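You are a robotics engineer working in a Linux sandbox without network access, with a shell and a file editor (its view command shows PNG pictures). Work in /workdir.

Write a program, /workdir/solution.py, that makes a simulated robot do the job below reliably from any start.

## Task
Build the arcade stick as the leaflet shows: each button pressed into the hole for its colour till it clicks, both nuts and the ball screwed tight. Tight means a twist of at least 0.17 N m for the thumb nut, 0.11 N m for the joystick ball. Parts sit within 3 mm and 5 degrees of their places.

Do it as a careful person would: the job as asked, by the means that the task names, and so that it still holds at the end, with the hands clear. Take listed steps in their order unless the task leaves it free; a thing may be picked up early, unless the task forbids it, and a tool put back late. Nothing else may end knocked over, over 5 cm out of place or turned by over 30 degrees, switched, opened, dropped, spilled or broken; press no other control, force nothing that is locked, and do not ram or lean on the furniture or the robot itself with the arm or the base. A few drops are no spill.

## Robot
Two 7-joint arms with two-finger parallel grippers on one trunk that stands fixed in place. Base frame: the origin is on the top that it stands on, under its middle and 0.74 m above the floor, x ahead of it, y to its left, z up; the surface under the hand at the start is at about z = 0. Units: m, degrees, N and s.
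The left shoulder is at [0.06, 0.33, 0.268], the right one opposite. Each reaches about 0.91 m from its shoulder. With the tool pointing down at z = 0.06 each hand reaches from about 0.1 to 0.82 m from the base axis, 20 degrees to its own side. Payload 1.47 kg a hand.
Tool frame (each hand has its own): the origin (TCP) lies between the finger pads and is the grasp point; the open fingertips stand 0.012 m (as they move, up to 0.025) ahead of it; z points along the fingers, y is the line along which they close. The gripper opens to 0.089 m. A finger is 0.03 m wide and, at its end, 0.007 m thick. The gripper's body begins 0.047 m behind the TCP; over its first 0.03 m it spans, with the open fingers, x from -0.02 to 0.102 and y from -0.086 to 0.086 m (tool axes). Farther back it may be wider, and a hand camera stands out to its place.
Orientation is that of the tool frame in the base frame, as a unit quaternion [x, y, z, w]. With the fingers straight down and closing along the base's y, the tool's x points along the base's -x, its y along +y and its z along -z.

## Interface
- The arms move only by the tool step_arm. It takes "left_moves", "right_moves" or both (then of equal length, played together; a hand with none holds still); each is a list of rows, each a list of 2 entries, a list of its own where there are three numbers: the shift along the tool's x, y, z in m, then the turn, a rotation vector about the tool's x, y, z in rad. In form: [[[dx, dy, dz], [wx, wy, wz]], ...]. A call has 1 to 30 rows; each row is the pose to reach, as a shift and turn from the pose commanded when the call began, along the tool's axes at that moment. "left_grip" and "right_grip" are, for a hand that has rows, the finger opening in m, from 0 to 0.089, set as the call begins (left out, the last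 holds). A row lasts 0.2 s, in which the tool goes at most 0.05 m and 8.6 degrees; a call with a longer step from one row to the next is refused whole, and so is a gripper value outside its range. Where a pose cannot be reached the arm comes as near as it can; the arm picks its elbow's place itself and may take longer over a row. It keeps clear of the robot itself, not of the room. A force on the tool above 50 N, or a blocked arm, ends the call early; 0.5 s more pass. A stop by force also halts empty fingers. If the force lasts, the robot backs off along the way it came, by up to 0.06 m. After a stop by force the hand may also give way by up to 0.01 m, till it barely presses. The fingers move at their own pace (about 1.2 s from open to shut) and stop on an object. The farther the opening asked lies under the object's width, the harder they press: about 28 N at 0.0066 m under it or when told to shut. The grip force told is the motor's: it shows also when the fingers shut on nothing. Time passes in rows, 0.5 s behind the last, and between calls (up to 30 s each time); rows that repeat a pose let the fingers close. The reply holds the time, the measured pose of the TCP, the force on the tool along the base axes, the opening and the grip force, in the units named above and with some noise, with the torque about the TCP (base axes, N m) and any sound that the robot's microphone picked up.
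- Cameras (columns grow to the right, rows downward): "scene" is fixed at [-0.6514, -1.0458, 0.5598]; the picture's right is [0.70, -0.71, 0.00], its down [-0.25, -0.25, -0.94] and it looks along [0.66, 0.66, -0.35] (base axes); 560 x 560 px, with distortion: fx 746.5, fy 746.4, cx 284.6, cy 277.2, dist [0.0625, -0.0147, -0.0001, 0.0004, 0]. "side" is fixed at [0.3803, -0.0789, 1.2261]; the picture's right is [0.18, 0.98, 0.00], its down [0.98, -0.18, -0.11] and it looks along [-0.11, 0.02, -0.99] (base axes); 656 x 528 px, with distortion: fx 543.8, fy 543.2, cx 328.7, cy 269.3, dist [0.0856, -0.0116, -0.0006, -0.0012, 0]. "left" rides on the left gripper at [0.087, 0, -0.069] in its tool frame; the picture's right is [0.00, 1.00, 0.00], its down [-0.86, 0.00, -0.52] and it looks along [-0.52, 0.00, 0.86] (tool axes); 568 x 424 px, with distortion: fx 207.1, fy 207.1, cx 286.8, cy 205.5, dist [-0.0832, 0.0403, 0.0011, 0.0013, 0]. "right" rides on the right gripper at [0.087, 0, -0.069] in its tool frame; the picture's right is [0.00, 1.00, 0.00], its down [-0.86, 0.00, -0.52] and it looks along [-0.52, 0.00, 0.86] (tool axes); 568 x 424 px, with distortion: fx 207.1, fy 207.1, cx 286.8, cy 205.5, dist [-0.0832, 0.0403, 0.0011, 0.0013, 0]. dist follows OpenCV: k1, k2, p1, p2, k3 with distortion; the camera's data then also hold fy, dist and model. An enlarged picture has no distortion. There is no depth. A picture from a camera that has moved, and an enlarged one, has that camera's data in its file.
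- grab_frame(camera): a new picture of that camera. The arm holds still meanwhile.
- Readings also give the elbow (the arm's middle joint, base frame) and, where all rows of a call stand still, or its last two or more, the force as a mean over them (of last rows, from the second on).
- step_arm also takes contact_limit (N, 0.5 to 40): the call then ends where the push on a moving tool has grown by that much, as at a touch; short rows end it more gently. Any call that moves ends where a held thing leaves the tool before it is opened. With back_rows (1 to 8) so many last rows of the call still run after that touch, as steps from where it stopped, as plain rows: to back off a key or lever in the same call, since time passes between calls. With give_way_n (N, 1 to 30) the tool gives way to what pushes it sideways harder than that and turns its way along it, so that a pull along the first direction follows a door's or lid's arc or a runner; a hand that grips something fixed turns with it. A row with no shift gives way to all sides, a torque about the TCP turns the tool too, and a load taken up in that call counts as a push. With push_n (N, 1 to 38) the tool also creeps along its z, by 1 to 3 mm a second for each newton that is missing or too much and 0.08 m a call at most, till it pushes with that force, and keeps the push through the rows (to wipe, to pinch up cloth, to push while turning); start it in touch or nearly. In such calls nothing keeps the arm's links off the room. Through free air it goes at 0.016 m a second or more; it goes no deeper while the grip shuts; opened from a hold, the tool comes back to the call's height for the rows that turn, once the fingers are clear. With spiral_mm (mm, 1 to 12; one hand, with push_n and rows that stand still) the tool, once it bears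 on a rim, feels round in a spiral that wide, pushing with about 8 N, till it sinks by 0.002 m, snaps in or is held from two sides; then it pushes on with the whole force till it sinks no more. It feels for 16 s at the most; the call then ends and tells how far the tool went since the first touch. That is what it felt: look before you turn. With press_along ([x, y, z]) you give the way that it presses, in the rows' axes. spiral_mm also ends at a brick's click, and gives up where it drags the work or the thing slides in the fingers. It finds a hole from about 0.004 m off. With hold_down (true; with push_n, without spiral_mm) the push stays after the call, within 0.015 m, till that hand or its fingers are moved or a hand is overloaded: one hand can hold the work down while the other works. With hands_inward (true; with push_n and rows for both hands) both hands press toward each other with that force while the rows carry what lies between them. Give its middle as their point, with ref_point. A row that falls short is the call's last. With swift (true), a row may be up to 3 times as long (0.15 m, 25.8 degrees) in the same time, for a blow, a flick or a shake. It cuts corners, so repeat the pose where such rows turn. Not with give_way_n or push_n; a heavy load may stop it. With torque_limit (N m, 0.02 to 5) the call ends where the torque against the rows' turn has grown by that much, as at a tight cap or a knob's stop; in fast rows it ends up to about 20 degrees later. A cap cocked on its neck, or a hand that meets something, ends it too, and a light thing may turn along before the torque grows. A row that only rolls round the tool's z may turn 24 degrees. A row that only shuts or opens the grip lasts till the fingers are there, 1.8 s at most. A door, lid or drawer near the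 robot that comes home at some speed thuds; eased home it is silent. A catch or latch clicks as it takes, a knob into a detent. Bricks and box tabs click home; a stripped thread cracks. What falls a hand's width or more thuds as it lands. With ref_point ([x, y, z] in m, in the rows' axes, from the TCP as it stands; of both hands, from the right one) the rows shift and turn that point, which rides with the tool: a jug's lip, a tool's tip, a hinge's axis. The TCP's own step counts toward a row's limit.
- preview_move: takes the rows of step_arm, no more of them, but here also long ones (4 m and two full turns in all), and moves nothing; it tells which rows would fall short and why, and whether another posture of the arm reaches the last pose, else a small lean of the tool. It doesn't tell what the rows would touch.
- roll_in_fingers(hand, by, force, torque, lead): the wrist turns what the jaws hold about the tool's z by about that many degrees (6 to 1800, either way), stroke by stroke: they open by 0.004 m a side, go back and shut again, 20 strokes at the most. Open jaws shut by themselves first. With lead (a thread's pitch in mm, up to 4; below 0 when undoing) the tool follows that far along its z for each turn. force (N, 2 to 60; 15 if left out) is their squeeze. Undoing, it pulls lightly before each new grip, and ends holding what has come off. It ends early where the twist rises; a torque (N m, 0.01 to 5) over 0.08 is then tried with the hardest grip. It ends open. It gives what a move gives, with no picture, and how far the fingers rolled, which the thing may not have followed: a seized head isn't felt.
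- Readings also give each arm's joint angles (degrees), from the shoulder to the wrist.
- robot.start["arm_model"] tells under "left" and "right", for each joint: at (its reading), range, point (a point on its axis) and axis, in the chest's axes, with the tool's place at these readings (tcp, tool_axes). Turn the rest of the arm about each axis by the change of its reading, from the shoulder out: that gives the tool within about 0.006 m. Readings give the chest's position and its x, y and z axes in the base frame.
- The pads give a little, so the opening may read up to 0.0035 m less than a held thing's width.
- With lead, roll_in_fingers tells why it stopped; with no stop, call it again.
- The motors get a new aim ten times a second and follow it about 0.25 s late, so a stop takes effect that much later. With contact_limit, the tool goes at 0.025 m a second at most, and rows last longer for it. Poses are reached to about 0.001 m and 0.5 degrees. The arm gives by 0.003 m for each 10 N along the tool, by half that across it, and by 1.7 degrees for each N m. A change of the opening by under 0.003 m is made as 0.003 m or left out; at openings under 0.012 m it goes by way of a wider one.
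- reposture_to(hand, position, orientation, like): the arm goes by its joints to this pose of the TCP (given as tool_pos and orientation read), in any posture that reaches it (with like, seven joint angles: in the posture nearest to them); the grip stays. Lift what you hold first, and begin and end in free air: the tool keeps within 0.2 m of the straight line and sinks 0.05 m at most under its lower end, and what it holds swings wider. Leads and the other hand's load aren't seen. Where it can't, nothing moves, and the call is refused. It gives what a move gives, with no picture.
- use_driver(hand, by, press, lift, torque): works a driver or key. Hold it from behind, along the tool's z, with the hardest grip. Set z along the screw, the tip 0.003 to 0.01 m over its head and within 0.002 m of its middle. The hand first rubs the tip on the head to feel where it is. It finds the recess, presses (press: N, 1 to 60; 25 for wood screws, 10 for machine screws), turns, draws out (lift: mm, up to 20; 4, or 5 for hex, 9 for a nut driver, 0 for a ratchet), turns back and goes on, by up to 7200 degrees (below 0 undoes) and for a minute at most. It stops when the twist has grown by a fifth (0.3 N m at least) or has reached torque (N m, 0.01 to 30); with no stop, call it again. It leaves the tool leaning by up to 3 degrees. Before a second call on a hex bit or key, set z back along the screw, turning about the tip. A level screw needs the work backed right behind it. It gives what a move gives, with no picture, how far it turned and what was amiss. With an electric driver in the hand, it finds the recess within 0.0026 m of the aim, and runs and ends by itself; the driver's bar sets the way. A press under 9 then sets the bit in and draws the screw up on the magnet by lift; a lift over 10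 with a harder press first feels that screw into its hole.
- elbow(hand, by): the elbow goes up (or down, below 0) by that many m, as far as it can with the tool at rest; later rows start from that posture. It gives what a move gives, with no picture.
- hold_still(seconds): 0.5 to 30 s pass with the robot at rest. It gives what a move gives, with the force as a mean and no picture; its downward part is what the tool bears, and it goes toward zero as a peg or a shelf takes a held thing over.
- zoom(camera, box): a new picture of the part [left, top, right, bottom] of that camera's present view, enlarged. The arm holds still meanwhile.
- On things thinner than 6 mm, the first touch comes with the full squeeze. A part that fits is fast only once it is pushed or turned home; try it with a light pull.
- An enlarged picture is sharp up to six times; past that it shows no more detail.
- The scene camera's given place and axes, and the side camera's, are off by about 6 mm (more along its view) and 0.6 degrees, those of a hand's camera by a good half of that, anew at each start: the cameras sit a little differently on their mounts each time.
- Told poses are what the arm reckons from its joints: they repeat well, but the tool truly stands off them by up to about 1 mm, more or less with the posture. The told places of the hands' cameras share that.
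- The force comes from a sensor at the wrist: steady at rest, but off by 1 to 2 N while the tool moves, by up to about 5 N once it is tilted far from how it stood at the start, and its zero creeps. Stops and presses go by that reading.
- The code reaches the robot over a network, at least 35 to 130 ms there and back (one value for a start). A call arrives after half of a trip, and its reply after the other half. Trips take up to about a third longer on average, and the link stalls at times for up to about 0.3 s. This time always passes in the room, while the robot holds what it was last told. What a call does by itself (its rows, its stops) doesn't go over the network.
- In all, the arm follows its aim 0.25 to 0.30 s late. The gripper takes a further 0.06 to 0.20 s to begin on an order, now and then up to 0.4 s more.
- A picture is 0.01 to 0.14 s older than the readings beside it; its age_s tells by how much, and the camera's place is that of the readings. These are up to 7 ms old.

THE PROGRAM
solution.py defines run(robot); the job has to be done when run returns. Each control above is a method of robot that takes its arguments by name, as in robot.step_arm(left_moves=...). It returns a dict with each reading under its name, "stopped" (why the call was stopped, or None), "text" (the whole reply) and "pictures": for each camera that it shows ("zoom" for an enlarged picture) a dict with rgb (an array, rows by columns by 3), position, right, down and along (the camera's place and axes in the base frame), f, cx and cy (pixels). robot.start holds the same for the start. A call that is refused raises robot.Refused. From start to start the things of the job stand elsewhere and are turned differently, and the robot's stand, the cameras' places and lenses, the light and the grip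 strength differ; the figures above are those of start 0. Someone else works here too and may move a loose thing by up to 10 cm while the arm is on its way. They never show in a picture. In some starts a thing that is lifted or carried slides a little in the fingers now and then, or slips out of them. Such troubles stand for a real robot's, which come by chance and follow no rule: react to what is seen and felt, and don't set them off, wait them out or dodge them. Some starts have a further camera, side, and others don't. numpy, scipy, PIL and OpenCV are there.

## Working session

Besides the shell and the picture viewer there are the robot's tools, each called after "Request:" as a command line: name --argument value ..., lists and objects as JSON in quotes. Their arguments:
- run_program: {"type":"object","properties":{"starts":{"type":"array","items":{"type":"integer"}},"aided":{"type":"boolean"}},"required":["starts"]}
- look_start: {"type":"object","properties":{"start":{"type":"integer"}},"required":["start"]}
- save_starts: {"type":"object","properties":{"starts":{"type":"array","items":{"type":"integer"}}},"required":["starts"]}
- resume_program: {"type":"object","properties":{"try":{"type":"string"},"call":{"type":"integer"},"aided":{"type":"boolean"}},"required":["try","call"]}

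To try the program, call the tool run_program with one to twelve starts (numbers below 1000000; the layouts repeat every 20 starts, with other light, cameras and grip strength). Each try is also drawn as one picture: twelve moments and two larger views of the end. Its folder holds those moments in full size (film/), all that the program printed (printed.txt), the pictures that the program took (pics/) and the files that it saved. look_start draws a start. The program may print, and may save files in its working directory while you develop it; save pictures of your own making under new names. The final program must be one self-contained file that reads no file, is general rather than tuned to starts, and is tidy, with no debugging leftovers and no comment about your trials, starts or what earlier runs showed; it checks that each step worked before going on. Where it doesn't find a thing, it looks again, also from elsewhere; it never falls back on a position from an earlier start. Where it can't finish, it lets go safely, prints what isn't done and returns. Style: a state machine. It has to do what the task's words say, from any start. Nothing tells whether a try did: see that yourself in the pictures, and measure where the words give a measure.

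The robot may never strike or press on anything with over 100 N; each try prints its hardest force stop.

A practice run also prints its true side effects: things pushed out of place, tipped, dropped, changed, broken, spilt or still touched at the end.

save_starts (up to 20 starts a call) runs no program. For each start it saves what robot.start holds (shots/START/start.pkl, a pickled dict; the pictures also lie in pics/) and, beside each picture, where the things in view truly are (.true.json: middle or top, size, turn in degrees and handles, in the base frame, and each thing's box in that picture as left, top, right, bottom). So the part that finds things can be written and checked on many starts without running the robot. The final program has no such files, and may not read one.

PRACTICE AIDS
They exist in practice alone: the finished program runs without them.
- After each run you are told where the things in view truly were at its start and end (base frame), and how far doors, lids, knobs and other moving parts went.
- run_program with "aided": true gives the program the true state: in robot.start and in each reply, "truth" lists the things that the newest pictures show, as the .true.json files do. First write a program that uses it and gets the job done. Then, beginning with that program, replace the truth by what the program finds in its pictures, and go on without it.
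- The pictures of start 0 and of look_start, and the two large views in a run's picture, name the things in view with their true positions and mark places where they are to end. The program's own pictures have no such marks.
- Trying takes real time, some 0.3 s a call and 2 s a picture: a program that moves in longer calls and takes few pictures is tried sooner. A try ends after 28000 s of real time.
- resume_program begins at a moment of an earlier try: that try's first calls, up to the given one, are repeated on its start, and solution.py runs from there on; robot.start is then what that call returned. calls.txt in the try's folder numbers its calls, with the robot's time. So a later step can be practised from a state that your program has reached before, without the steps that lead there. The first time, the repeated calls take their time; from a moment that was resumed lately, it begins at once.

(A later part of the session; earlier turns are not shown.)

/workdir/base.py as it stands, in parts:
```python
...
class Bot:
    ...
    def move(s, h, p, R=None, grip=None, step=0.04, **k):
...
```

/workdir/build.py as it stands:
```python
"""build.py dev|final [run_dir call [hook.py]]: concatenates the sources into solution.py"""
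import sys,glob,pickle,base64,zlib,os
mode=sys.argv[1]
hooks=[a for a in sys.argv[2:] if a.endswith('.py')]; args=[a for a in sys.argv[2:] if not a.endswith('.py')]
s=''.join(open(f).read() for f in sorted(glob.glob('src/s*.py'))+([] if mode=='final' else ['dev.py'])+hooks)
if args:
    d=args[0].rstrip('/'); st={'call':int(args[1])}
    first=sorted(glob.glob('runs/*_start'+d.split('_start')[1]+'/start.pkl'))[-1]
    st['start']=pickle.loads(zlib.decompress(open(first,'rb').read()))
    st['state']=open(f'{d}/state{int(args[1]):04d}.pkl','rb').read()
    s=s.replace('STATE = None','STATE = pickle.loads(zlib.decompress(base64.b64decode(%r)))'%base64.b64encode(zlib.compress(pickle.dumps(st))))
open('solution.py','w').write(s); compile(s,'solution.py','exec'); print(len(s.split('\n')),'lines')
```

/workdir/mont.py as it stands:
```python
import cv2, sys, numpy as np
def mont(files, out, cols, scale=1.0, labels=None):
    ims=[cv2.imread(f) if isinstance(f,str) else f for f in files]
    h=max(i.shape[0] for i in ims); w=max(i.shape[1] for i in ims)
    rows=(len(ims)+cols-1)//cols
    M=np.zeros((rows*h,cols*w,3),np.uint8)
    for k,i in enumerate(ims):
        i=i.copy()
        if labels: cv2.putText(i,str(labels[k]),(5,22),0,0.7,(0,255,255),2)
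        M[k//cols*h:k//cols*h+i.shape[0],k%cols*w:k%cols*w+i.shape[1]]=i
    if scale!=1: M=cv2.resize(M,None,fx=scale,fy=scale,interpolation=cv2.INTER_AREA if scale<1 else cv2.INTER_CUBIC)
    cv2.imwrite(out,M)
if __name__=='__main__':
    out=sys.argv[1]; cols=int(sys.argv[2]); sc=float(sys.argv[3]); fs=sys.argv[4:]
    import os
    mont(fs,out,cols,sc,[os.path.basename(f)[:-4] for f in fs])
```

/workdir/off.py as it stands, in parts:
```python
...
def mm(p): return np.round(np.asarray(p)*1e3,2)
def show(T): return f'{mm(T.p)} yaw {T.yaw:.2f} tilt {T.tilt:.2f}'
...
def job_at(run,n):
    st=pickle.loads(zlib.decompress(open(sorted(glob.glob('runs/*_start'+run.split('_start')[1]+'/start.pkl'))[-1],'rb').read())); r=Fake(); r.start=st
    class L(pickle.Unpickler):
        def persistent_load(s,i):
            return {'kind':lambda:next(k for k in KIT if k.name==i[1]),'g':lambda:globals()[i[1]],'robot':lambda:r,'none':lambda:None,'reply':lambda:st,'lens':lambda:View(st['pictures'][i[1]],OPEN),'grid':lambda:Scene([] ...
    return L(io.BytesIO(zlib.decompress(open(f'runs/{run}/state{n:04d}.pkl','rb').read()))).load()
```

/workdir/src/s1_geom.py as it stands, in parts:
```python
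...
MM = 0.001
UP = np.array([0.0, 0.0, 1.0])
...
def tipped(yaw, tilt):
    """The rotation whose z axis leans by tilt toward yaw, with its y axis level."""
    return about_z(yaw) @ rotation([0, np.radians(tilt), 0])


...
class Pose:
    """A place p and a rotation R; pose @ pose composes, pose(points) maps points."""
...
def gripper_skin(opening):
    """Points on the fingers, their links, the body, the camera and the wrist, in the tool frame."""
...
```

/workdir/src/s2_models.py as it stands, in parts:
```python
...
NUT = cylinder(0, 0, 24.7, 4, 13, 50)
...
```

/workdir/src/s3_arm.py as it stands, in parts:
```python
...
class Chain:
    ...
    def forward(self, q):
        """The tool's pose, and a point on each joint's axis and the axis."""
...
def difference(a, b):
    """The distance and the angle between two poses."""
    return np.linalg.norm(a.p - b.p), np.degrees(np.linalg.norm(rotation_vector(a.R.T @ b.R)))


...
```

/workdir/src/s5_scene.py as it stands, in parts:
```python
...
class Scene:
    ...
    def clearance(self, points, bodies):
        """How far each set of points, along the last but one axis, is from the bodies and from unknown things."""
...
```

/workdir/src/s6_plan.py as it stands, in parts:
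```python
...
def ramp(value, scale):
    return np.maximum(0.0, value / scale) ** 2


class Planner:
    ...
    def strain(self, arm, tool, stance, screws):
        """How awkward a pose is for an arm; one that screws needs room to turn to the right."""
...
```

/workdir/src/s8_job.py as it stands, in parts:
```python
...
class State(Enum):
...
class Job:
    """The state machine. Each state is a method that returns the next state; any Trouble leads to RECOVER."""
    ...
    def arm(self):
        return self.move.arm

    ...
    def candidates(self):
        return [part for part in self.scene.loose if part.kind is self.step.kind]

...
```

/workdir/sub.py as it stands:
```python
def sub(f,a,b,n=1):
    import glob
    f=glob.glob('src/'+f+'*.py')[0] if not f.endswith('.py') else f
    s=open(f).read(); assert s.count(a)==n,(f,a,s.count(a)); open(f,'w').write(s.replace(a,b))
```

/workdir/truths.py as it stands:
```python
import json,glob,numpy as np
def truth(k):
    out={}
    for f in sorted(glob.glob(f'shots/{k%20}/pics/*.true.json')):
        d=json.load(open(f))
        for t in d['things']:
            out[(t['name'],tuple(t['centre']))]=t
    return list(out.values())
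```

```bash
cd /workdir && cat src/s3_arm.py; grep -n "def gripper_skin" -A28 src/s1_geom.py; grep -n "def fingertips" -A8 src/s1_geom.py
```

```text
# ---------------------------------------------------------------- kinematics

TOOL_DOWN = np.diag([-1.0, 1.0, -1.0])


def tool_at(p, yaw, lean=0.0):
    """The tool pointing down with its camera looking toward yaw; lean tips the wrist that way, camera on top."""
    return Pose(p, tipped(yaw, lean) @ TOOL_DOWN)


def tool_yaw(tool):
    return heading(tool.R[:, 1]) - 90


@dataclass(frozen=True)
class Stance:
    """A sort of posture: the joint angles that it resembles, and the joint that keeps to its angle."""
    angles: tuple
    fixed: int


def elbow_up(swing):
    return Stance((0, 0, swing, 120, 0, 60, 0), 2)


USUAL = elbow_up(0)
TURNED_OVER = Stance((0, -20, 0, 160, 155, -35, 0), 4)  # the wrist flipped: it reaches closer to the base


class Chain:
    """The kinematics of one arm. Angles are in degrees."""

    def __init__(self, model, chest):
        self.zero = np.array(model["at"], float)
        self.limits = np.array(model["range"], float) + np.outer([8, 8, 8, 0, 8, 8, 8], [1, -1])
        self.points = chest(model["point"])
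        self.axes = unit(np.array(model["axis"], float)) @ chest.R.T
        self.tool = chest @ Pose(model["tcp"], Rotation.from_matrix(np.array(model["tool_axes"]).T).as_matrix())
        self.shoulder = self.points[1]

    def forward(self, q):
        """The tool's pose, and a point on each joint's axis and the axis."""
        R, p = np.eye(3), np.zeros(3)
        points, axes = np.empty((7, 3)), np.empty((7, 3))
        for i, angle in enumerate(np.radians(q - self.zero)):
            points[i], axes[i] = R @ self.points[i] + p, R @ self.axes[i]
            R = R @ rotation(self.axes[i] * angle)
            p = points[i] - R @ self.points[i]
        return Pose(p, R) @ self.tool, points, axes

    def follow(self, target, q, free):
        """The posture next to q that reaches target by the free joints, or None."""
        q = np.array(q, float)
        for _ in range(30):
            tool, points, axes = self.forward(q)
            error = np.concatenate([target.p - tool.p, 0.3 * cv2.Rodrigues(target.R @ tool.R.T)[0][:, 0]])
            size = np.linalg.norm(error)
            if size < 0.8 * MM:
                return q
            jacobian = np.vstack([np.cross(axes, tool.p - points).T, 0.3 * axes.T]) * free
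            step = jacobian.T @ np.linalg.solve(jacobian @ jacobian.T + 1e-4 * np.eye(6), error * min(1, 0.1 / size))
            q += np.degrees(step)
        return None

    def keeps_up(self, path, q):
        """Whether the joints, moving as little as they can, follow the path about in their ranges and with the elbow up."""
        low, high = self.limits[:, 0] - 25, self.limits[:, 1] + 25
        for pose in path:
            q = self.follow(pose, q, np.ones(7))
            if q is None or np.any((q < low) | (q > high)) or self.forward(q)[1][3, 2] < self.shoulder[2] + 0.05:
                return False
        return True

    def posture(self, target, stance=USUAL):
        """The joint angles that reach target in that stance, or None."""
        q = np.array(stance.angles, float)
        tool = self.forward(q)[0]
        turn = heading(target([0, 0, -0.2]) - self.shoulder) - heading(tool([0, 0, -0.2]) - self.shoulder)
        q[0] = wrap(turn) * self.axes[0, 2]
        tool, _, axes = self.forward(q)
        q[6] = wrap(tool_yaw(target) - tool_yaw(tool)) * np.sign(axes[6, 2])
        q = self.follow(target, q, np.arange(7) != stance.fixed)
        if q is not None:
            q[6] = wrap(q[6])
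            if np.all((self.limits[:, 0] < q) & (q < self.limits[:, 1])):
                return q
        return None


def between(a, b, share):
    return Pose(a.p + (b.p - a.p) * share, a.R @ rotation(rotation_vector(a.R.T @ b.R) * share))


def difference(a, b):
    """The distance and the angle between two poses."""
    return np.linalg.norm(a.p - b.p), np.degrees(np.linalg.norm(rotation_vector(a.R.T @ b.R)))


# ---------------------------------------------------------------- one arm and its camera

class Trouble(Exception):
    """Something did not go as meant; the step has to be taken up again."""


ROW_SECONDS = 0.2
GIVE = 0.38 * MM  # for each newton along the tool


class Arm:
    """Moves one arm and keeps track of the pose that it was last told, its aim."""

    def __init__(self, robot, name):
        self.robot, self.name, self.reply = robot, name, robot.start
        chest = Pose(robot.start["chest position"], np.array(robot.start["chest axes"]).T)
        self.chain = Chain(robot.start["arm_model"][name], chest)
        self.base = self.chain.shoulder * [1, 1, 0]
        self.aim, self.aim_is_exact = self.tool, True
        self.parked = False
        self.clicks = 0
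        self.mount = np.zeros(6)
        self.gains = np.ones(3)
        self.lens = View(robot.start["pictures"][name], OPEN)

    def reading(self, key):
        return np.array(self.reply[f"{self.name}_{key}"], float)

    @property
    def tool(self):
        return Pose(self.reading("tool_pos"), Rotation.from_quat(self.reading("orientation")).as_matrix())

    @property
    def width(self):
        return float(self.reading("width"))

    @property
    def holds(self):
        return self.width > 5 * MM and self.reading("finger_force") > 8

    def call(self, control, **arguments):
        try:
            reply = getattr(self.robot, control)(**arguments)
        except self.robot.Refused as refusal:
            raise Trouble(f"{control} was refused: {refusal}")
        if f"{self.name}_tool_pos" in reply:
            self.reply = reply
        self.clicks += "snap" in reply["text"]
        return reply

    def rows(self, poses):
        """The poses as steps from the aim; a turn runs on past 180 degrees."""
        rows, last = [], np.zeros(3)
        for pose in poses:
            step = self.aim.inverse() @ pose
            turn = rotation_vector(step.R)
            axis = turn / max(np.linalg.norm(turn), 1e-9)
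            last = turn + 2 * np.pi * round((last - turn) @ axis / (2 * np.pi)) * axis
            rows.append([step.p.tolist(), last.tolist()])
        return {f"{self.name}_moves": rows}

    def play(self, poses, grip=None, **options):
        """One call of rows; tells whether the tool went all the way."""
        if grip is not None:
            options[f"{self.name}_grip"] = float(np.clip(grip, 0, OPEN))
        reply = self.call("step_arm", **self.rows(poses), **options)
        distance, angle = difference(self.tool, poses[-1])
        arrived = not reply["stopped"] and distance < (4 if self.aim_is_exact else 8) * MM and angle < 3
        went_far = difference(self.aim, poses[-1])[0] > 10 * MM
        held_back = not reply["stopped"] and not arrived and np.linalg.norm(self.reading("ft_force")) > 7
        self.aim = poses[-1] if held_back or arrived and (self.aim_is_exact or not went_far) else self.tool
        self.aim_is_exact |= went_far or bool(reply["stopped"])
        return arrived

    def push(self, poses, force, **options):
        """Rows under a push along the tool, which is eased off after them."""
        reply = self.call("step_arm", **self.rows(poses), push_n=force, **options)
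        self.aim, self.aim_is_exact = self.tool.raised(-GIVE * max(self.reading("ft_force")[2], 0)), False
        if reply["stopped"] and "spiral_mm" not in options:
            raise Trouble(f"the {self.name} hand's push was stopped: {reply['stopped']}")
        self.play([self.tool] * 2)
        self.aim_is_exact = False

    def glide(self, path, speed=0.15, **options):
        """Goes straight from pose to pose; tells whether it got to the last."""
        poses = []
        for start, end in zip([self.aim] + path, path):
            distance, angle = difference(start, end)
            count = max(1, int(np.ceil(max(distance / (speed * ROW_SECONDS), angle / 8.2))))
            poses += [between(start, end, (k + 1) / count) for k in range(count)]
        poses.append(path[-1])
        return all(self.play(poses[k:k + 21], **options) for k in range(0, len(poses), 21))

    def move(self, *path, **options):
        if not self.glide(list(path), **options):
            raise Trouble(f"the {self.name} hand was stopped short: {self.reply['stopped'] or 'out of reach'}")

    def feel(self, target, force):
        """Goes slowly toward target till it is there or touches something; tells whether it got there."""
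        return self.glide([target], contact_limit=force)

    def spin(self, degrees):
        """Turns the tool, which points down, to the left about its own axis."""
        count = max(1, int(np.ceil(abs(degrees) / 20)))
        if not self.play([self.aim @ flat(0, 0, 0, -degrees * min(1, (k + 1) / count)) for k in range(count + 2)]):
            raise Trouble(f"the {self.name} hand does not turn")

    def rows_in_reach(self, poses):
        """How many of these poses the tool would get to, one after the other."""
        short = re.search(r"fall short: row (\d+)", self.call("preview_move", **self.rows(poses))["text"])
        return len(poses) if short is None else int(short[1]) - 1

    def can_follow(self, path):
        picked = [path[k] for k in np.unique(np.linspace(0, len(path) - 1, 30).round().astype(int))]
        return self.chain.keeps_up(picked, self.reading("joint angles")) and self.rows_in_reach(picked) == len(picked)

    def room_to_spin(self, degrees):
        """As much of that turn to the left as the tool can make, with a little to spare."""
        count = self.rows_in_reach([self.aim @ flat(0, 0, 0, -degrees * k / 20) for k in range(1, 22)])
        return degrees * max(count - 1, 0) / 20

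    def grip(self, opening):
        self.play([self.aim] * 3, opening)

    def reposture(self, target, posture=None):
        posture = self.chain.posture(target) if posture is None else posture
        if posture is None:
            raise Trouble(f"the {self.name} arm has no posture for its place")
        reply = self.call("reposture_to", hand=self.name, position=target.p.tolist(),
                          orientation=Rotation.from_matrix(target.R).as_quat().tolist(), like=posture.tolist())
        distance, angle = difference(self.tool, target)
        if reply["stopped"] or distance > 4 * MM or angle > 3:
            self.aim = self.tool
            raise Trouble(f"the {self.name} arm did not get to its place: {reply['stopped']}")
        self.aim, self.aim_is_exact = target, True

    def roll(self, by, torque):
        """Grips, screws on and opens; tells whether the twist has risen to that torque."""
        reply = self.call("roll_in_fingers", hand=self.name, by=by, torque=torque, lead=1)
        self.aim, self.aim_is_exact = self.tool, False
        if "no room to roll" in reply["text"]:
            raise Trouble(f"the {self.name} wrist has no room to roll")
        return "twist" in reply["text"]

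    def raise_elbow(self):
        self.call("elbow", hand=self.name, by=0.15)

    def polar(self, azimuth, radius, z, turn=0.0, lean=0.0):
        """A pose round the arm's own base; with no turn the camera is outboard."""
        return tool_at(self.base + about_z(azimuth)[:, 0] * radius + UP * z, azimuth + 180 + turn, lean)

    def bearing(self, tool):
        """The azimuth, radius and turn of a pose round the arm's own base."""
        azimuth = heading(tool.p - self.base)
        return azimuth, gap(tool.p, self.base), wrap(tool_yaw(tool) - azimuth - 180)

    def look(self):
        return View(self.call("grab_frame", camera=self.name)["pictures"][self.name], self.width, self.mount, self.gains)

    def zoom(self, points, margin):
        """An enlarged picture that takes in these points and a margin round them."""
        local = (self.tool @ CAMERA_IN_TOOL).nudged(self.mount).inverse()(np.reshape(points, (-1, 3)))
        pixels, size = self.lens.pixels(local), self.lens.size
        spare = (margin * self.lens.focal[0] / np.maximum(local[:, 2], 0.02))[:, None]
        low, high = (pixels - spare).min(axis=0), (pixels + spare).max(axis=0)
        extent = size * np.clip(((high - low) / size).max(), 1 / 6, 0.95)
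        corner = np.clip((low + high - extent) / 2, 0, size - extent)
        reply = self.call("zoom", camera=self.name, box=[int(v) for v in (*corner, *(corner + extent))])
        return View(reply["pictures"]["zoom"], self.width, self.mount, self.gains)
306:def gripper_skin(opening):
307-    """Points on the fingers, their links, the body, the camera and the wrist, in the tool frame."""
308-    tip = fingertips(opening)
309-    solids = [Box(0, 0, 0.078, 0.112, -0.12, -0.047, (4, 5)), Box(0.081, 0, 0.042, 0.096, -0.08, -0.047, (3, 7)),
310-              Box(0.05, 0, 0.07, 0.04, -0.055, -0.047, (5, 2)),
311-              Cylinder(0, 0, 0.1, -0.2, -0.13, 10), Cylinder(0, 0, 0.09, -0.28, -0.24, 8)]
312-    for side in (1, -1):
313-        solids.append(Box(0, side * (opening / 2 + 3.5 * MM), 31 * MM, 7 * MM, tip - 38 * MM, tip, (6, 2)))
314-        solids.append(Box(0, side * (opening / 2 + 11 * MM), 18 * MM, 8 * MM, tip - 38 * MM, tip - 12 * MM, (3, 1)))
315-        solids.append(Box(0, side * (opening / 2 + 22 * MM), 28 * MM, 44 * MM, tip - 50 * MM, tip - 38 * MM, (3, 4)))
316-    return np.concatenate([solid.skin() for solid in solids])
317-
318-
319-class View:
320-    """One picture of a hand camera. mount is the camera's measured offset from its told pose."""
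321-
322-    def __init__(self, picture, opening, mount=np.zeros(6), gains=np.ones(3)):
323-        self.raw = np.asarray(picture["rgb"], np.float32)
324-        self.rgb = self.raw * np.float32(gains)
325-        self.size = np.array(self.raw.shape[1::-1])
326-        axes = np.array([picture["right"], picture["down"], picture["along"]], float).T
327-        self.told = Pose(picture["position"], Rotation.from_matrix(axes).as_matrix())
328-        self.pose = self.told.nudged(mount)
329-        self.tool = self.told @ CAMERA_IN_TOOL.inverse()
330-        self.focal = np.array([picture["f"], picture.get("fy", picture["f"])], float)
331-        self.centre = np.array([picture["cx"], picture["cy"]], float)
332-        self.dist = np.array(picture.get("dist", np.zeros(5)), float)
333-        self.opening = opening
334-
290:def fingertips(opening):
291-    """How far the fingertips stand ahead of the TCP: they swing on links 55 mm long."""
292-    return np.sqrt(0.055 ** 2 - (opening / 2 - 0.009) ** 2) - 0.030
293-
294-
295-def gripper_solids(opening):
296-    """What may hide things from the hand's own camera, in the tool frame."""
297-    tip = fingertips(opening)
298-    solids = [Box(0, 0, 0.078, 0.112, -0.2, -0.041)]
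```

```bash
cd /workdir && cat > t24.py <<'E'
from off import *
j=job_at('069_start190',447)
for h,q in ((0,(14,46,-15,155,10,-77,16)),(0,(14,42,-15,156,10,-76,15)),(0,(15,34,-16,160,11,-71,13)),(0,(40,32,2,108,14,72,46)),(1,(81,26,2,136,-50,76,165))):
    T,p,a=j.arms[h].chain.forward(np.array(q,float)); print(show(T),np.round(T.R,2).tolist()); print(mm(p[3:]).round(), np.round(a[3:],2))
    sk=T(gripper_skin(.0445)); print('low',mm(sk[np.argsort(sk[:,2])[:3]]), mm(gripper_skin(.0445)[np.argsort(sk[:,2])[:3]]))
E
python3 t24.py; grep -h -c "leant" runs/*/log.txt | tr '\n' ' '; grep -l "leant" runs/*/log.txt; grep "^#3[4-6][0-9] .*s step" runs/068_start190/log.txt | cut -c1-150
```

```text
[509.44 393.08  32.89] yaw 14.08 tilt 119.90 [[0.48, 0.25, 0.84], [0.12, -0.97, 0.22], [0.87, -0.0, -0.5]]
[[302. 284. 435.]
 [262. 351.  93.]
 [262. 351.  93.]
 [384. 361. 108.]] [[ 0.06  0.98  0.19]
 [ 0.33 -0.2   0.92]
 [-0.11  0.96  0.24]
 [-0.84 -0.22  0.5 ]]
low [[528.37 369.73   7.71]
 [527.55 372.92   7.72]
 [515.59 419.62   7.86]] [[-15.5   27.4   23.38]
 [-15.5   24.1   23.38]
 [-15.5  -24.1   23.38]]
[516.32 391.24  54.63] yaw 15.10 tilt 118.28 [[0.46, 0.25, 0.85], [0.12, -0.97, 0.21], [0.88, 0.01, -0.47]]
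[[290. 287. 452.]
 [267. 348. 107.]
 [267. 348. 107.]
 [388. 359. 126.]] [[ 0.05  0.98  0.17]
 [ 0.28 -0.18  0.94]
 [-0.12  0.97  0.22]
 [-0.85 -0.21  0.47]]
low [[522.44 420.88  29.69]
 [523.25 417.69  29.72]
 [535.15 370.97  30.08]] [[-15.5  -27.4   23.38]
 [-15.5  -24.1   23.38]
 [-15.5   24.1   23.38]]
[509.4  396.59  78.94] yaw 16.02 tilt 119.41 [[0.47, 0.27, 0.84], [0.14, -0.96, 0.24], [0.87, 0.0, -0.49]]
[[262. 291. 483.]
 [263. 345. 136.]
 [263. 345. 136.]
 [384. 361. 153.]] [[ 0.03  0.99  0.15]
 [ 0.22 -0.16  0.96]
 [-0.16  0.97  0.19]
 [-0.84 -0.24  0.49]]
low [[514.25 426.36  53.89]
 [515.15 423.19  53.9 ]
 [528.25 376.79  54.02]] [[-15.5  -27.4   23.38]
 [-15.5  -24.1   23.38]
 [-15.5   24.1   23.38]]
[335.16  10.57  31.64] yaw 16.97 tilt 145.67 [[0.83, 0.13, -0.54], [0.25, -0.96, 0.15], [-0.5, -0.27, -0.83]]
[[212. 200. 489.]
 [418.  11. 276.]
 [418.  11. 276.]
 [416. -13. 155.]] [[ 0.67  0.75 -0.02]
 [-0.47  0.44  0.77]
 [ 0.51  0.85 -0.17]
 [ 0.54 -0.15  0.83]]
low [[338.96  -8.05  -2.66]
 [338.52  -4.91  -1.78]
 [336.41 -10.67  -1.48]] [[15.5  27.4  23.38]
 [15.5  24.1  23.38]
 [12.14 29.25 23.38]]
[257.3  -91.54  33.11] yaw -41.40 tilt 115.73 [[0.33, -0.67, 0.67], [-0.29, -0.74, -0.61], [0.9, 0.01, -0.43]]
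[[  86. -156.  508.]
 [ 104.   23.  207.]
 [ 104.   23.  207.]
 [ 158.   -1.   98.]] [[-0.99  0.13  0.02]
 [ 0.02  0.31 -0.95]
 [-0.73 -0.64 -0.23]
 [ 0.67 -0.61 -0.43]]
low [[ 286.21  -80.97    8.83]
 [ 284.    -83.41    8.85]
 [ 251.65 -119.15    9.15]] [[-15.5  -27.4   23.38]
 [-15.5  -24.1   23.38]
 [-15.5   24.1   23.38]]
0 0 0 0 0 0 0 0 0 0 0 0 0 0 0 0 0 0 0 0 0 0 0 0 0 0 0 0 0 0 0 0 0 0 0 0 0 5 0 0 0 0 0 0 0 0 0 0 0 0 0 0 0 0 0 0 0 0 0 0 0 0 0 0 0 0 0 0 0 0 0 0 0 0 0 0 0 0 0 0 0 0 0 0 0 0 0 0 0 0 0 0 0 0 0 0 0 0 0 0 0 0 0 1 0 0 0 0 0 0 0 0 4 7 runs/034_start86/log.txt
runs/066_start187/log.txt
runs/068_start190/log.txt
runs/069_start190/log.txt
#342 522s step l lim=8 p 339.4,14.0,64.2 q 36,21,2,119,23,64,32 F -0,0,-0 w 44.5/0 
#344 524s step l lim=6 p 339.9,13.9,29.8 q 36,26,3,119,24,60,30 F -0,0,-0 w 44.5/0 
#345 526s step l grip=0.0 p 339.9,14.0,29.8 q 36,26,3,119,24,60,30 F 0,0,-0 w 23.0/28 
#346 527s step l lim=12 p 339.9,14.0,36.9 q 36,25,3,119,24,61,30 F -0,0,-0 w 23.0/28 
#349 533s step l  p 373.7,199.9,37.5 q 32,-1,-10,156,-1,25,36 F 0,-0,-0 w 23.0/28 
#350 538s step l  p 512.8,395.6,35.1 q 6,15,-8,150,18,-10,-6 F -0,-0,-1 w 23.0/28 
#351 540s step l  p 511.9,394.9,33.9 q -1,45,-0,154,11,-78,5 F -1,-0,-0 w 23.0/28 the left wrist leant on something, up to 47 N hardest press of base,
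#352 541s step l lim=4 p 511.9,394.8,34.5 q -1,45,-0,154,11,-79,5 F -0,-0,-0 w 23.0/28 the left wrist leant on something, up to 55 N hardest press of 
#353 542s step l grip=0.03 p 512.0,394.7,35.0 q -1,45,-0,154,11,-79,5 F -1,-0,-0 w 30.4/0 the left wrist leant on something, up to 20 N hardest press 
#354 544s step l  p 511.6,394.8,78.7 q -1,33,-0,159,12,-72,3 F -0,-0,-0 w 30.4/0 the left wrist leant on something, up to 20 N hardest press of base, 
#356 546s step l  p 487.4,391.0,198.9 q 2,-6,2,171,22,-46,-6 F -1,-0,-0 w 30.4/0 hardest press of base, trunk or arm so far: 54 N
#362 553s step l  p 475.6,391.1,199.5 q -6,-8,-2,130,-0,57,0 F 0,0,-0 w 30.4/0 hardest press of base, trunk or arm so far: 54 N
#363 554s step l grip=0.0445 p 475.7,391.1,199.5 q -6,-8,-2,130,-0,57,0 F 0,0,0 w 44.5/0 hardest press of base, trunk or arm so far: 54 N
#366 557s step l  p 529.6,398.8,118.4 q -7,9,-2,125,0,46,6 F -0,-0,0 w 44.5/0 hardest press of base, trunk or arm so far: 54 N
```

View /workdir/runs/069_start190/film.png

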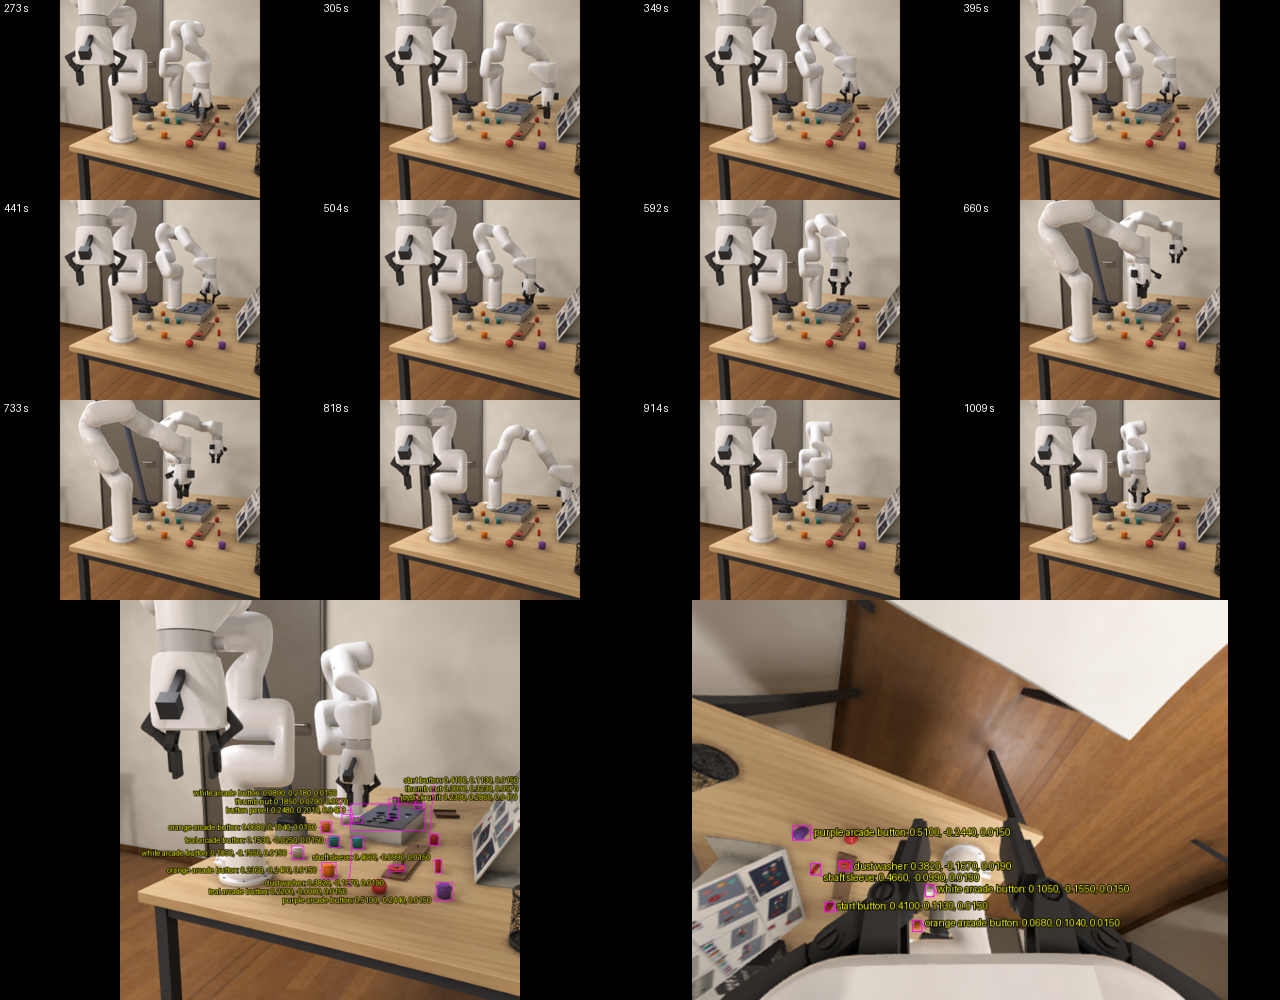

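```bash
cd /workdir && grep "leant" runs/034_start86/log.txt runs/066_start187/log.txt | cut -c1-220; cat h_slip.py; cat t21.py
```

```text
runs/034_start86/log.txt:#401 750s step l  p 429.3,246.9,51.7 q -79,81,52,118,-161,-38,45 F -1,-2,-0 w 27.1/28 the left wrist leant on something, up to 40 N stopped in row 5 (left hand): the arm was blocked
runs/034_start86/log.txt:#407 753s step l  p 431.8,246.9,54.3 q -78,79,50,118,-157,-38,41 F -2,-2,-0 w 27.1/28 the left wrist leant on something, up to 59 N hardest press of base, trunk or arm so far: 55 N stopped in row
runs/034_start86/log.txt:#410 755s step l  p 434.3,246.8,55.8 q -76,78,49,118,-154,-39,37 F -1,-2,-0 w 27.1/28 the left wrist leant on something, up to 43 N hardest press of base, trunk or arm so far: 55 N stopped in row
runs/034_start86/log.txt:#411 756s step l lim=8 p 433.9,246.9,61.3 q -77,77,50,119,-154,-39,38 F -2,-2,-1 w 27.1/28 the left wrist leant on something, up to 5 N hardest press of base, trunk or arm so far: 55 N
runs/034_start86/log.txt:#412 758s step l lim=4 p 435.7,247.1,56.0 q -76,78,49,118,-153,-39,36 F -2,-2,-0 w 27.1/28 the left wrist leant on something, up to 53 N hardest press of base, trunk or arm so far: 55 N stopped i
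runs/066_start187/log.txt:#550 1056s step r lim=6 p 478.0,85.9,47.0 q 23,54,5,79,50,80,-134 F -0,-0,0 w 44.9/0 the right wrist leant on something, up to 25 N stopped in row 2 (right hand): the arm was blocked

# practice only: lets a carried part go part way, as a slip would
DROPS = {"board": 1, "joystick": 2, "panel": 1}
STOP_AT = 3
def HOOK(job):
    rng = np.random.default_rng(int(abs(job.arms[0].tool.p[0]) * 1e5 + abs(job.arms[1].tool.p[1]) * 1e4) + SEED)
    glide, choose = Arm.glide, Job.choose
    def patched(self, path, speed=0.15, **options):
        if job.state is State.CARRY and DROPS.get(job.kind.name) and len(path) > 4 and job.holds:
            DROPS[job.kind.name] -= 1
            k = int(rng.uniform(*SPAN) * (len(path) - 1))
            if k: glide(self, path[:k], speed, **options)
            note('DROP', job.kind.name, k, 'of', len(path), show(job.held))
            on = [between(self.aim, path[k], s) for s in (0.5, 1, 1)]
            self.play(on, job.move.grasp.opening if job.kind is PANEL else self.width + 14 * MM)
            if job.kind is BALL: glide(self, [self.aim.raised(0.04)])
            self.grip(job.move.grasp.shut)
            self.reply = {**self.reply, 'stopped': 'dropped'}
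            return False
        return glide(self, path, speed, **options)
    Arm.glide = patched
    Job.choose = lambda self: State.DONE if len(self.scene.seated) >= STOP_AT else choose(self)
SEED = 0
SPAN = (0.15, 1.0)
exec(open('off.py').read())
import sys,time
# re-run the planner on every CHOOSE of a run and compare with what was chosen
for run in sys.argv[1:]:
    L=open(f'runs/{run}/log.txt').read().split('\n')
    for i,l in enumerate(L):
        if l.startswith('== CHOOSE') and L[i+1].startswith('== APPROACH'):
            n=int(re.search(r'#(\d+)',l)[1]); m=re.search(r'#\d+ (.*) (left|right) cost (\S+) seats (\w+)',L[i+1])
            job=job_at(run,n)
            if job.state is not State.CHOOSE: continue
            try: job.choose()
            except Exception as e: print(run,n,'EXC',repr(e)); continue
            mv=job.move
            if mv.arm.name!=m[2] or abs(mv.cost-float(m[3]))>0.15: print(run,n,m.groups(),'->',mv.arm.name,round(mv.cost,1),mv.seats,'tool tilts',round((mv.start@mv.grasp.tool).tilt),round((mv.goal@mv.grasp.tool).tilt))
```

```bash
cd /workdir && cat > e6.py <<'E'
from sub import sub
sub('s6','''from the axis of the arm's base
''','''from the axis of the arm's base
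WRIST_BERTH = 80 * MM  # round the arm's last bend, which comes low when the hand leans far
''')
sub('s6','def strain(self, arm, tool, stance, screws):','def strain(self, arm, tool, stance, screws, bodies):')
sub('s6','''        tried = [difference(''','''        wrist = arm.chain.forward(q)[1][5]
        if wrist[2] < 0.2:
            cost += ramp(WRIST_BERTH - min(self.scene.clearance(wrist[None], bodies)), 5 * MM)
        tried = [difference(''')
sub('s6','''                best = min(best, (costs[k] + self.strain(arm, tools[k], grasp.stance, screws), poses[k]), key=lambda entry: entry[0])''',
'''                cost = costs[k] + self.strain(arm, tools[k], grasp.stance, screws, bodies)
                best = min(best, (cost, poses[k]), key=lambda entry: entry[0])''')
E
python3 e6.py; time python3 t21.py 068_start190 069_start190 067_start191 067_start189 2>&1 | tail -20
```

```text
068_start190 329 ('thumb nut', 'left', '16.0', 'False') -> right 16.9 False tool tilts 165 180
069_start190 350 ('thumb nut', 'left', '8.8', 'False') -> left 10.3 False tool tilts 147 119
069_start190 447 ('thumb nut', 'left', '14.8', 'False') -> left 16.5 False tool tilts 150 120
real	0m56.480s
user	0m55.659s
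sys	0m0.182s
```

```bash
cd /workdir && cat > h_flip.py <<'E'

def HOOK(job):
    choose, set_down = Job.choose, Job.set_down
    E = Pose(UP * (NUT.z0 + NUT.z1), tipped(0, 180))
    todo = [1]
    def chosen(self):
        if len(self.scene.seated) >= STOP_AT: return State.DONE
        if not todo or not self.candidates(): return choose(self)
        part = self.candidates()[0]
        part.pose = part.pose @ E
        s = choose(self)
        part.pose = self.move.start = self.move.start @ E
        self.goal = self.move.goal = self.move.goal @ E
        self.move.grasp = replace(self.move.grasp, tool=E @ self.move.grasp.tool)
        return s
    def down(self):
        if self.goal.tilt > 170: todo.clear()
        return set_down(self)
    Job.choose, Job.set_down = chosen, down
STOP_AT = 5
E
python3 build.py dev runs/068_start190 329 h_flip.py
```

```text
2663 lines
```

Request:
resume_program --try "runs/068_start190" --call 327

```text
start 190: the program ran to its end; ended at 687 s after 158 calls; force stops 0; side effects: none; picture: runs/070_start190/film.png
truly, at the start (base frame, m): circuit board middle [0.399, 0.414, 0.015], turned 0.0 degrees; joystick unit middle [0.409, 0.209, 0.039], turned 52.0 degrees; button panel middle [0.193, 0.525, 0.026], turned -92.0 degrees; shaft sleeve middle [0.466, -0.099, 0.015], turned 93.0 degrees; dust washer middle [0.382, -0.167, 0.019], turned -90.0 degrees; thumb nut middle [0.463, 0.102, 0.007], turned -178.0 degrees; thumb nut middle [0.313, 0.005, 0.007], turned -131.0 degrees; orange arcade button middle [0.236, -0.24, 0.015], turned -59.0 degrees; teal arcade button middle [0.22, -0.008, 0.015], turned 148.0 degrees; white arcade button middle [0.105, -0.155, 0.015], turned -49.0 degrees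; purple arcade button middle [0.51, -0.244, 0.015], turned 16.0 degrees; teal arcade button middle [0.154, -0.025, 0.015], turned 177.0 degrees; purple arcade button middle [0.027, -0.228, 0.015], turned -110.0 degrees; orange arcade button middle [0.068, 0.104, 0.015], turned 61.0 degrees; white arcade button middle [0.089, 0.218, 0.015], turned 4.0 degrees; start button middle [0.41, 0.113, 0.015], turned -174.0 degrees
truly, at the end (base frame, m): circuit board middle [0.249, 0.161, 0.018], turned -90.0 degrees; joystick unit middle [0.239, 0.286, 0.047], turned 90.0 degrees; button panel middle [0.248, 0.2, 0.048], turned -90.0 degrees; shaft sleeve middle [0.466, -0.099, 0.015], turned 93.0 degrees; dust washer middle [0.378, -0.167, 0.022], turned -90.0 degrees; thumb nut middle [0.309, 0.323, 0.057], turned 43.0 degrees; thumb nut middle [0.27, -0.1, 0.007], turned 54.0 degrees; orange arcade button middle [0.236, -0.24, 0.015], turned -59.0 degrees; teal arcade button middle [0.22, -0.008, 0.015], turned 148.0 degrees; white arcade button middle [0.105, -0.155, 0.015], turned -49.0 degrees; purple arcade button middle [0.51, -0.244, 0.015], turned 16.0 degrees; teal arcade button middle [0.154, -0.025, 0.015], turned 177.0 degrees; purple arcade button middle [0.027, -0.228, 0.015], turned -110.0 degrees; orange arcade button middle [0.068, 0.104, 0.015], turned 61.0 degrees; white arcade button middle [0.089, 0.218, 0.015], turned 4.0 degrees; start button middle [0.41, 0.113, 0.015], turned -174.0 degrees
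CHOOSE: no grip brings the thumb nut to its seat
CHOOSE: no grip brings the thumb nut to its seat
CHOOSE: no grip brings the thumb nut to its seat
CHOOSE: no grip brings the thumb nut to its seat
CHOOSE: no grip brings the thumb nut to its seat
CHOOSE: no grip brings the thumb nut to its seat
CHOOSE: no grip brings the thumb nut to its seat
CHOOSE: no grip brings the thumb nut to its seat
CHOOSE: no grip brings the thumb nut to its seat
CHOOSE: no grip brings the thumb nut to its seat
CHOOSE: no grip brings the thumb nut to its seat
CHOOSE: no grip brings the thumb nut to its seat
CHOOSE: no grip brings the thumb nut to its seat
CHOOSE: no grip brings the thumb nut to its seat
CHOOSE: no grip brings the thumb nut to its seat
CHOOSE: no grip brings the thumb nut to its seat
CHOOSE: no grip brings the thumb nut to its seat
CHOOSE: no grip brings the thumb nut to its seat
CHOOSE: no grip brings the thumb nut to its seat
CHOOSE: no grip brings the thumb nut to its seat
CHOOSE: no grip brings the thumb nut to its seat
Not done: thumb nut, start button, orange button, teal button, white button, purple button, teal button, purple button, orange button, white button, sleeve, washer, ball
calls 487 time 687s cpu 88s hues ['orange', 'teal', 'grey', 'purple', 'teal', 'purple', 'orange', 'grey']
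```

```bash
cd /workdir && grep -n "^== [AC][PH]\|TROUBLE\|add\|fit check\|leant" runs/070_start190/log.txt | cut -c1-200
```

```text
1:== CHOOSE after #329 
2:== APPROACH after #329 thumb nut right cost 16.9 seats False stance 0/0 from [322.4  11.6  11.2] yaw -81.7 tilt 90.1 to [ 276.3 -105.7   12.3] yaw 137.6 tilt 90.0
50:>>  add thumb nut [ 277.  -103.5   16.4] yaw -41.6 tilt 91.5
51:== CHOOSE after #360 
52:== APPROACH after #360 thumb nut right cost 13.8 seats False stance 0/0 from [ 277.  -103.5   16.4] yaw 136.8 tilt 91.5 to [ 270. -100.   17.] yaw 74.9 tilt 180.0
98:>>  add thumb nut [ 270.1 -102.    12.3] yaw 180.0 tilt 180.0
100:== CHOOSE after #390 
101:!! TROUBLE choose no grip brings the thumb nut to its seat
103:== CHOOSE after #390 
108:>>  add thumb nut [ 270.1 -101.9   12.3] yaw 180.0 tilt 180.0
110:== CHOOSE after #394 
111:!! TROUBLE choose no grip brings the thumb nut to its seat
113:== CHOOSE after #394 
118:>>  add thumb nut [ 270.1 -101.9   12.3] yaw 180.0 tilt 180.0
120:== CHOOSE after #398 
121:!! TROUBLE choose no grip brings the thumb nut to its seat
123:== CHOOSE after #398 
128:>>  add thumb nut [ 270.1 -101.9   12.3] yaw 180.0 tilt 180.0
130:== CHOOSE after #402 
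131:!! TROUBLE choose no grip brings the thumb nut to its seat
133:== CHOOSE after #402 
138:>>  add thumb nut [ 270.2 -101.9   12.3] yaw 180.0 tilt 180.0
142:== CHOOSE after #408 
143:!! TROUBLE choose no grip brings the thumb nut to its seat
145:== CHOOSE after #408 
150:>>  add thumb nut [ 270.2 -101.9   12.3] yaw 180.0 tilt 180.0
153:== CHOOSE after #413 
154:!! TROUBLE choose no grip brings the thumb nut to its seat
156:== CHOOSE after #413 
161:>>  add thumb nut [ 270.1 -101.9   12.3] yaw 180.0 tilt 180.0
165:== CHOOSE after #419 
166:!! TROUBLE choose no grip brings the thumb nut to its seat
168:== CHOOSE after #419 
173:>>  add thumb nut [ 270.1 -101.9   12.3] yaw 180.0 tilt 180.0
175:== CHOOSE after #423 
176:!! TROUBLE choose no grip brings the thumb nut to its seat
178:== CHOOSE after #423 
183:>>  add thumb nut [ 270.1 -101.9   12.3] yaw 180.0 tilt 180.0
185:== CHOOSE after #427 
186:!! TROUBLE choose no grip brings the thumb nut to its seat
188:== CHOOSE after #427 
193:>>  add thumb nut [ 270.2 -101.9   12.3] yaw 180.0 tilt 180.0
195:== CHOOSE after #431 
196:!! TROUBLE choose no grip brings the thumb nut to its seat
198:== CHOOSE after #431 
203:>>  add thumb nut [ 270.1 -101.9   12.3] yaw 180.0 tilt 180.0
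207:== CHOOSE after #437 
208:!! TROUBLE choose no grip brings the thumb nut to its seat
210:== CHOOSE after #437 
215:>>  add thumb nut [ 270.1 -101.9   12.3] yaw 180.0 tilt 180.0
217:== CHOOSE after #441 
218:!! TROUBLE choose no grip brings the thumb nut to its seat
220:== CHOOSE after #441 
225:>>  add thumb nut [ 270.1 -101.9   12.3] yaw 180.0 tilt 180.0
227:== CHOOSE after #445 
228:!! TROUBLE choose no grip brings the thumb nut to its seat
230:== CHOOSE after #445 
235:>>  add thumb nut [ 270.1 -101.9   12.3] yaw 180.0 tilt 180.0
239:== CHOOSE after #451 
240:!! TROUBLE choose no grip brings the thumb nut to its seat
242:== CHOOSE after #451 
247:>>  add thumb nut [ 270.1 -101.9   12.3] yaw 180.0 tilt 180.0
251:== CHOOSE after #457 
252:!! TROUBLE choose no grip brings the thumb nut to its seat
254:== CHOOSE after #457 
259:>>  add thumb nut [ 270.1 -101.9   12.4] yaw 180.0 tilt 180.0
261:== CHOOSE after #461 
262:!! TROUBLE choose no grip brings the thumb nut to its seat
264:== CHOOSE after #461 
269:>>  add thumb nut [ 270.1 -101.9   12.1] yaw 180.0 tilt 180.0
272:== CHOOSE after #466 
273:!! TROUBLE choose no grip brings the thumb nut to its seat
275:== CHOOSE after #466 
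280:>>  add thumb nut [ 270.1 -101.9   12.3] yaw 180.0 tilt 180.0
283:== CHOOSE after #471 
284:!! TROUBLE choose no grip brings the thumb nut to its seat
286:== CHOOSE after #471 
291:>>  add thumb nut [ 270.1 -102.    12.3] yaw 180.0 tilt 180.0
294:== CHOOSE after #476 
295:!! TROUBLE choose no grip brings the thumb nut to its seat
297:== CHOOSE after #476 
302:>>  add thumb nut [ 270.1 -102.    12.3] yaw 180.0 tilt 180.0
305:== CHOOSE after #481 
306:!! TROUBLE choose no grip brings the thumb nut to its seat
308:== CHOOSE after #481 
313:>>  add thumb nut [ 270.1 -101.9   12.3] yaw 180.0 tilt 180.0
316:== CHOOSE after #486 
317:!! TROUBLE choose no grip brings the thumb nut to its seat
```

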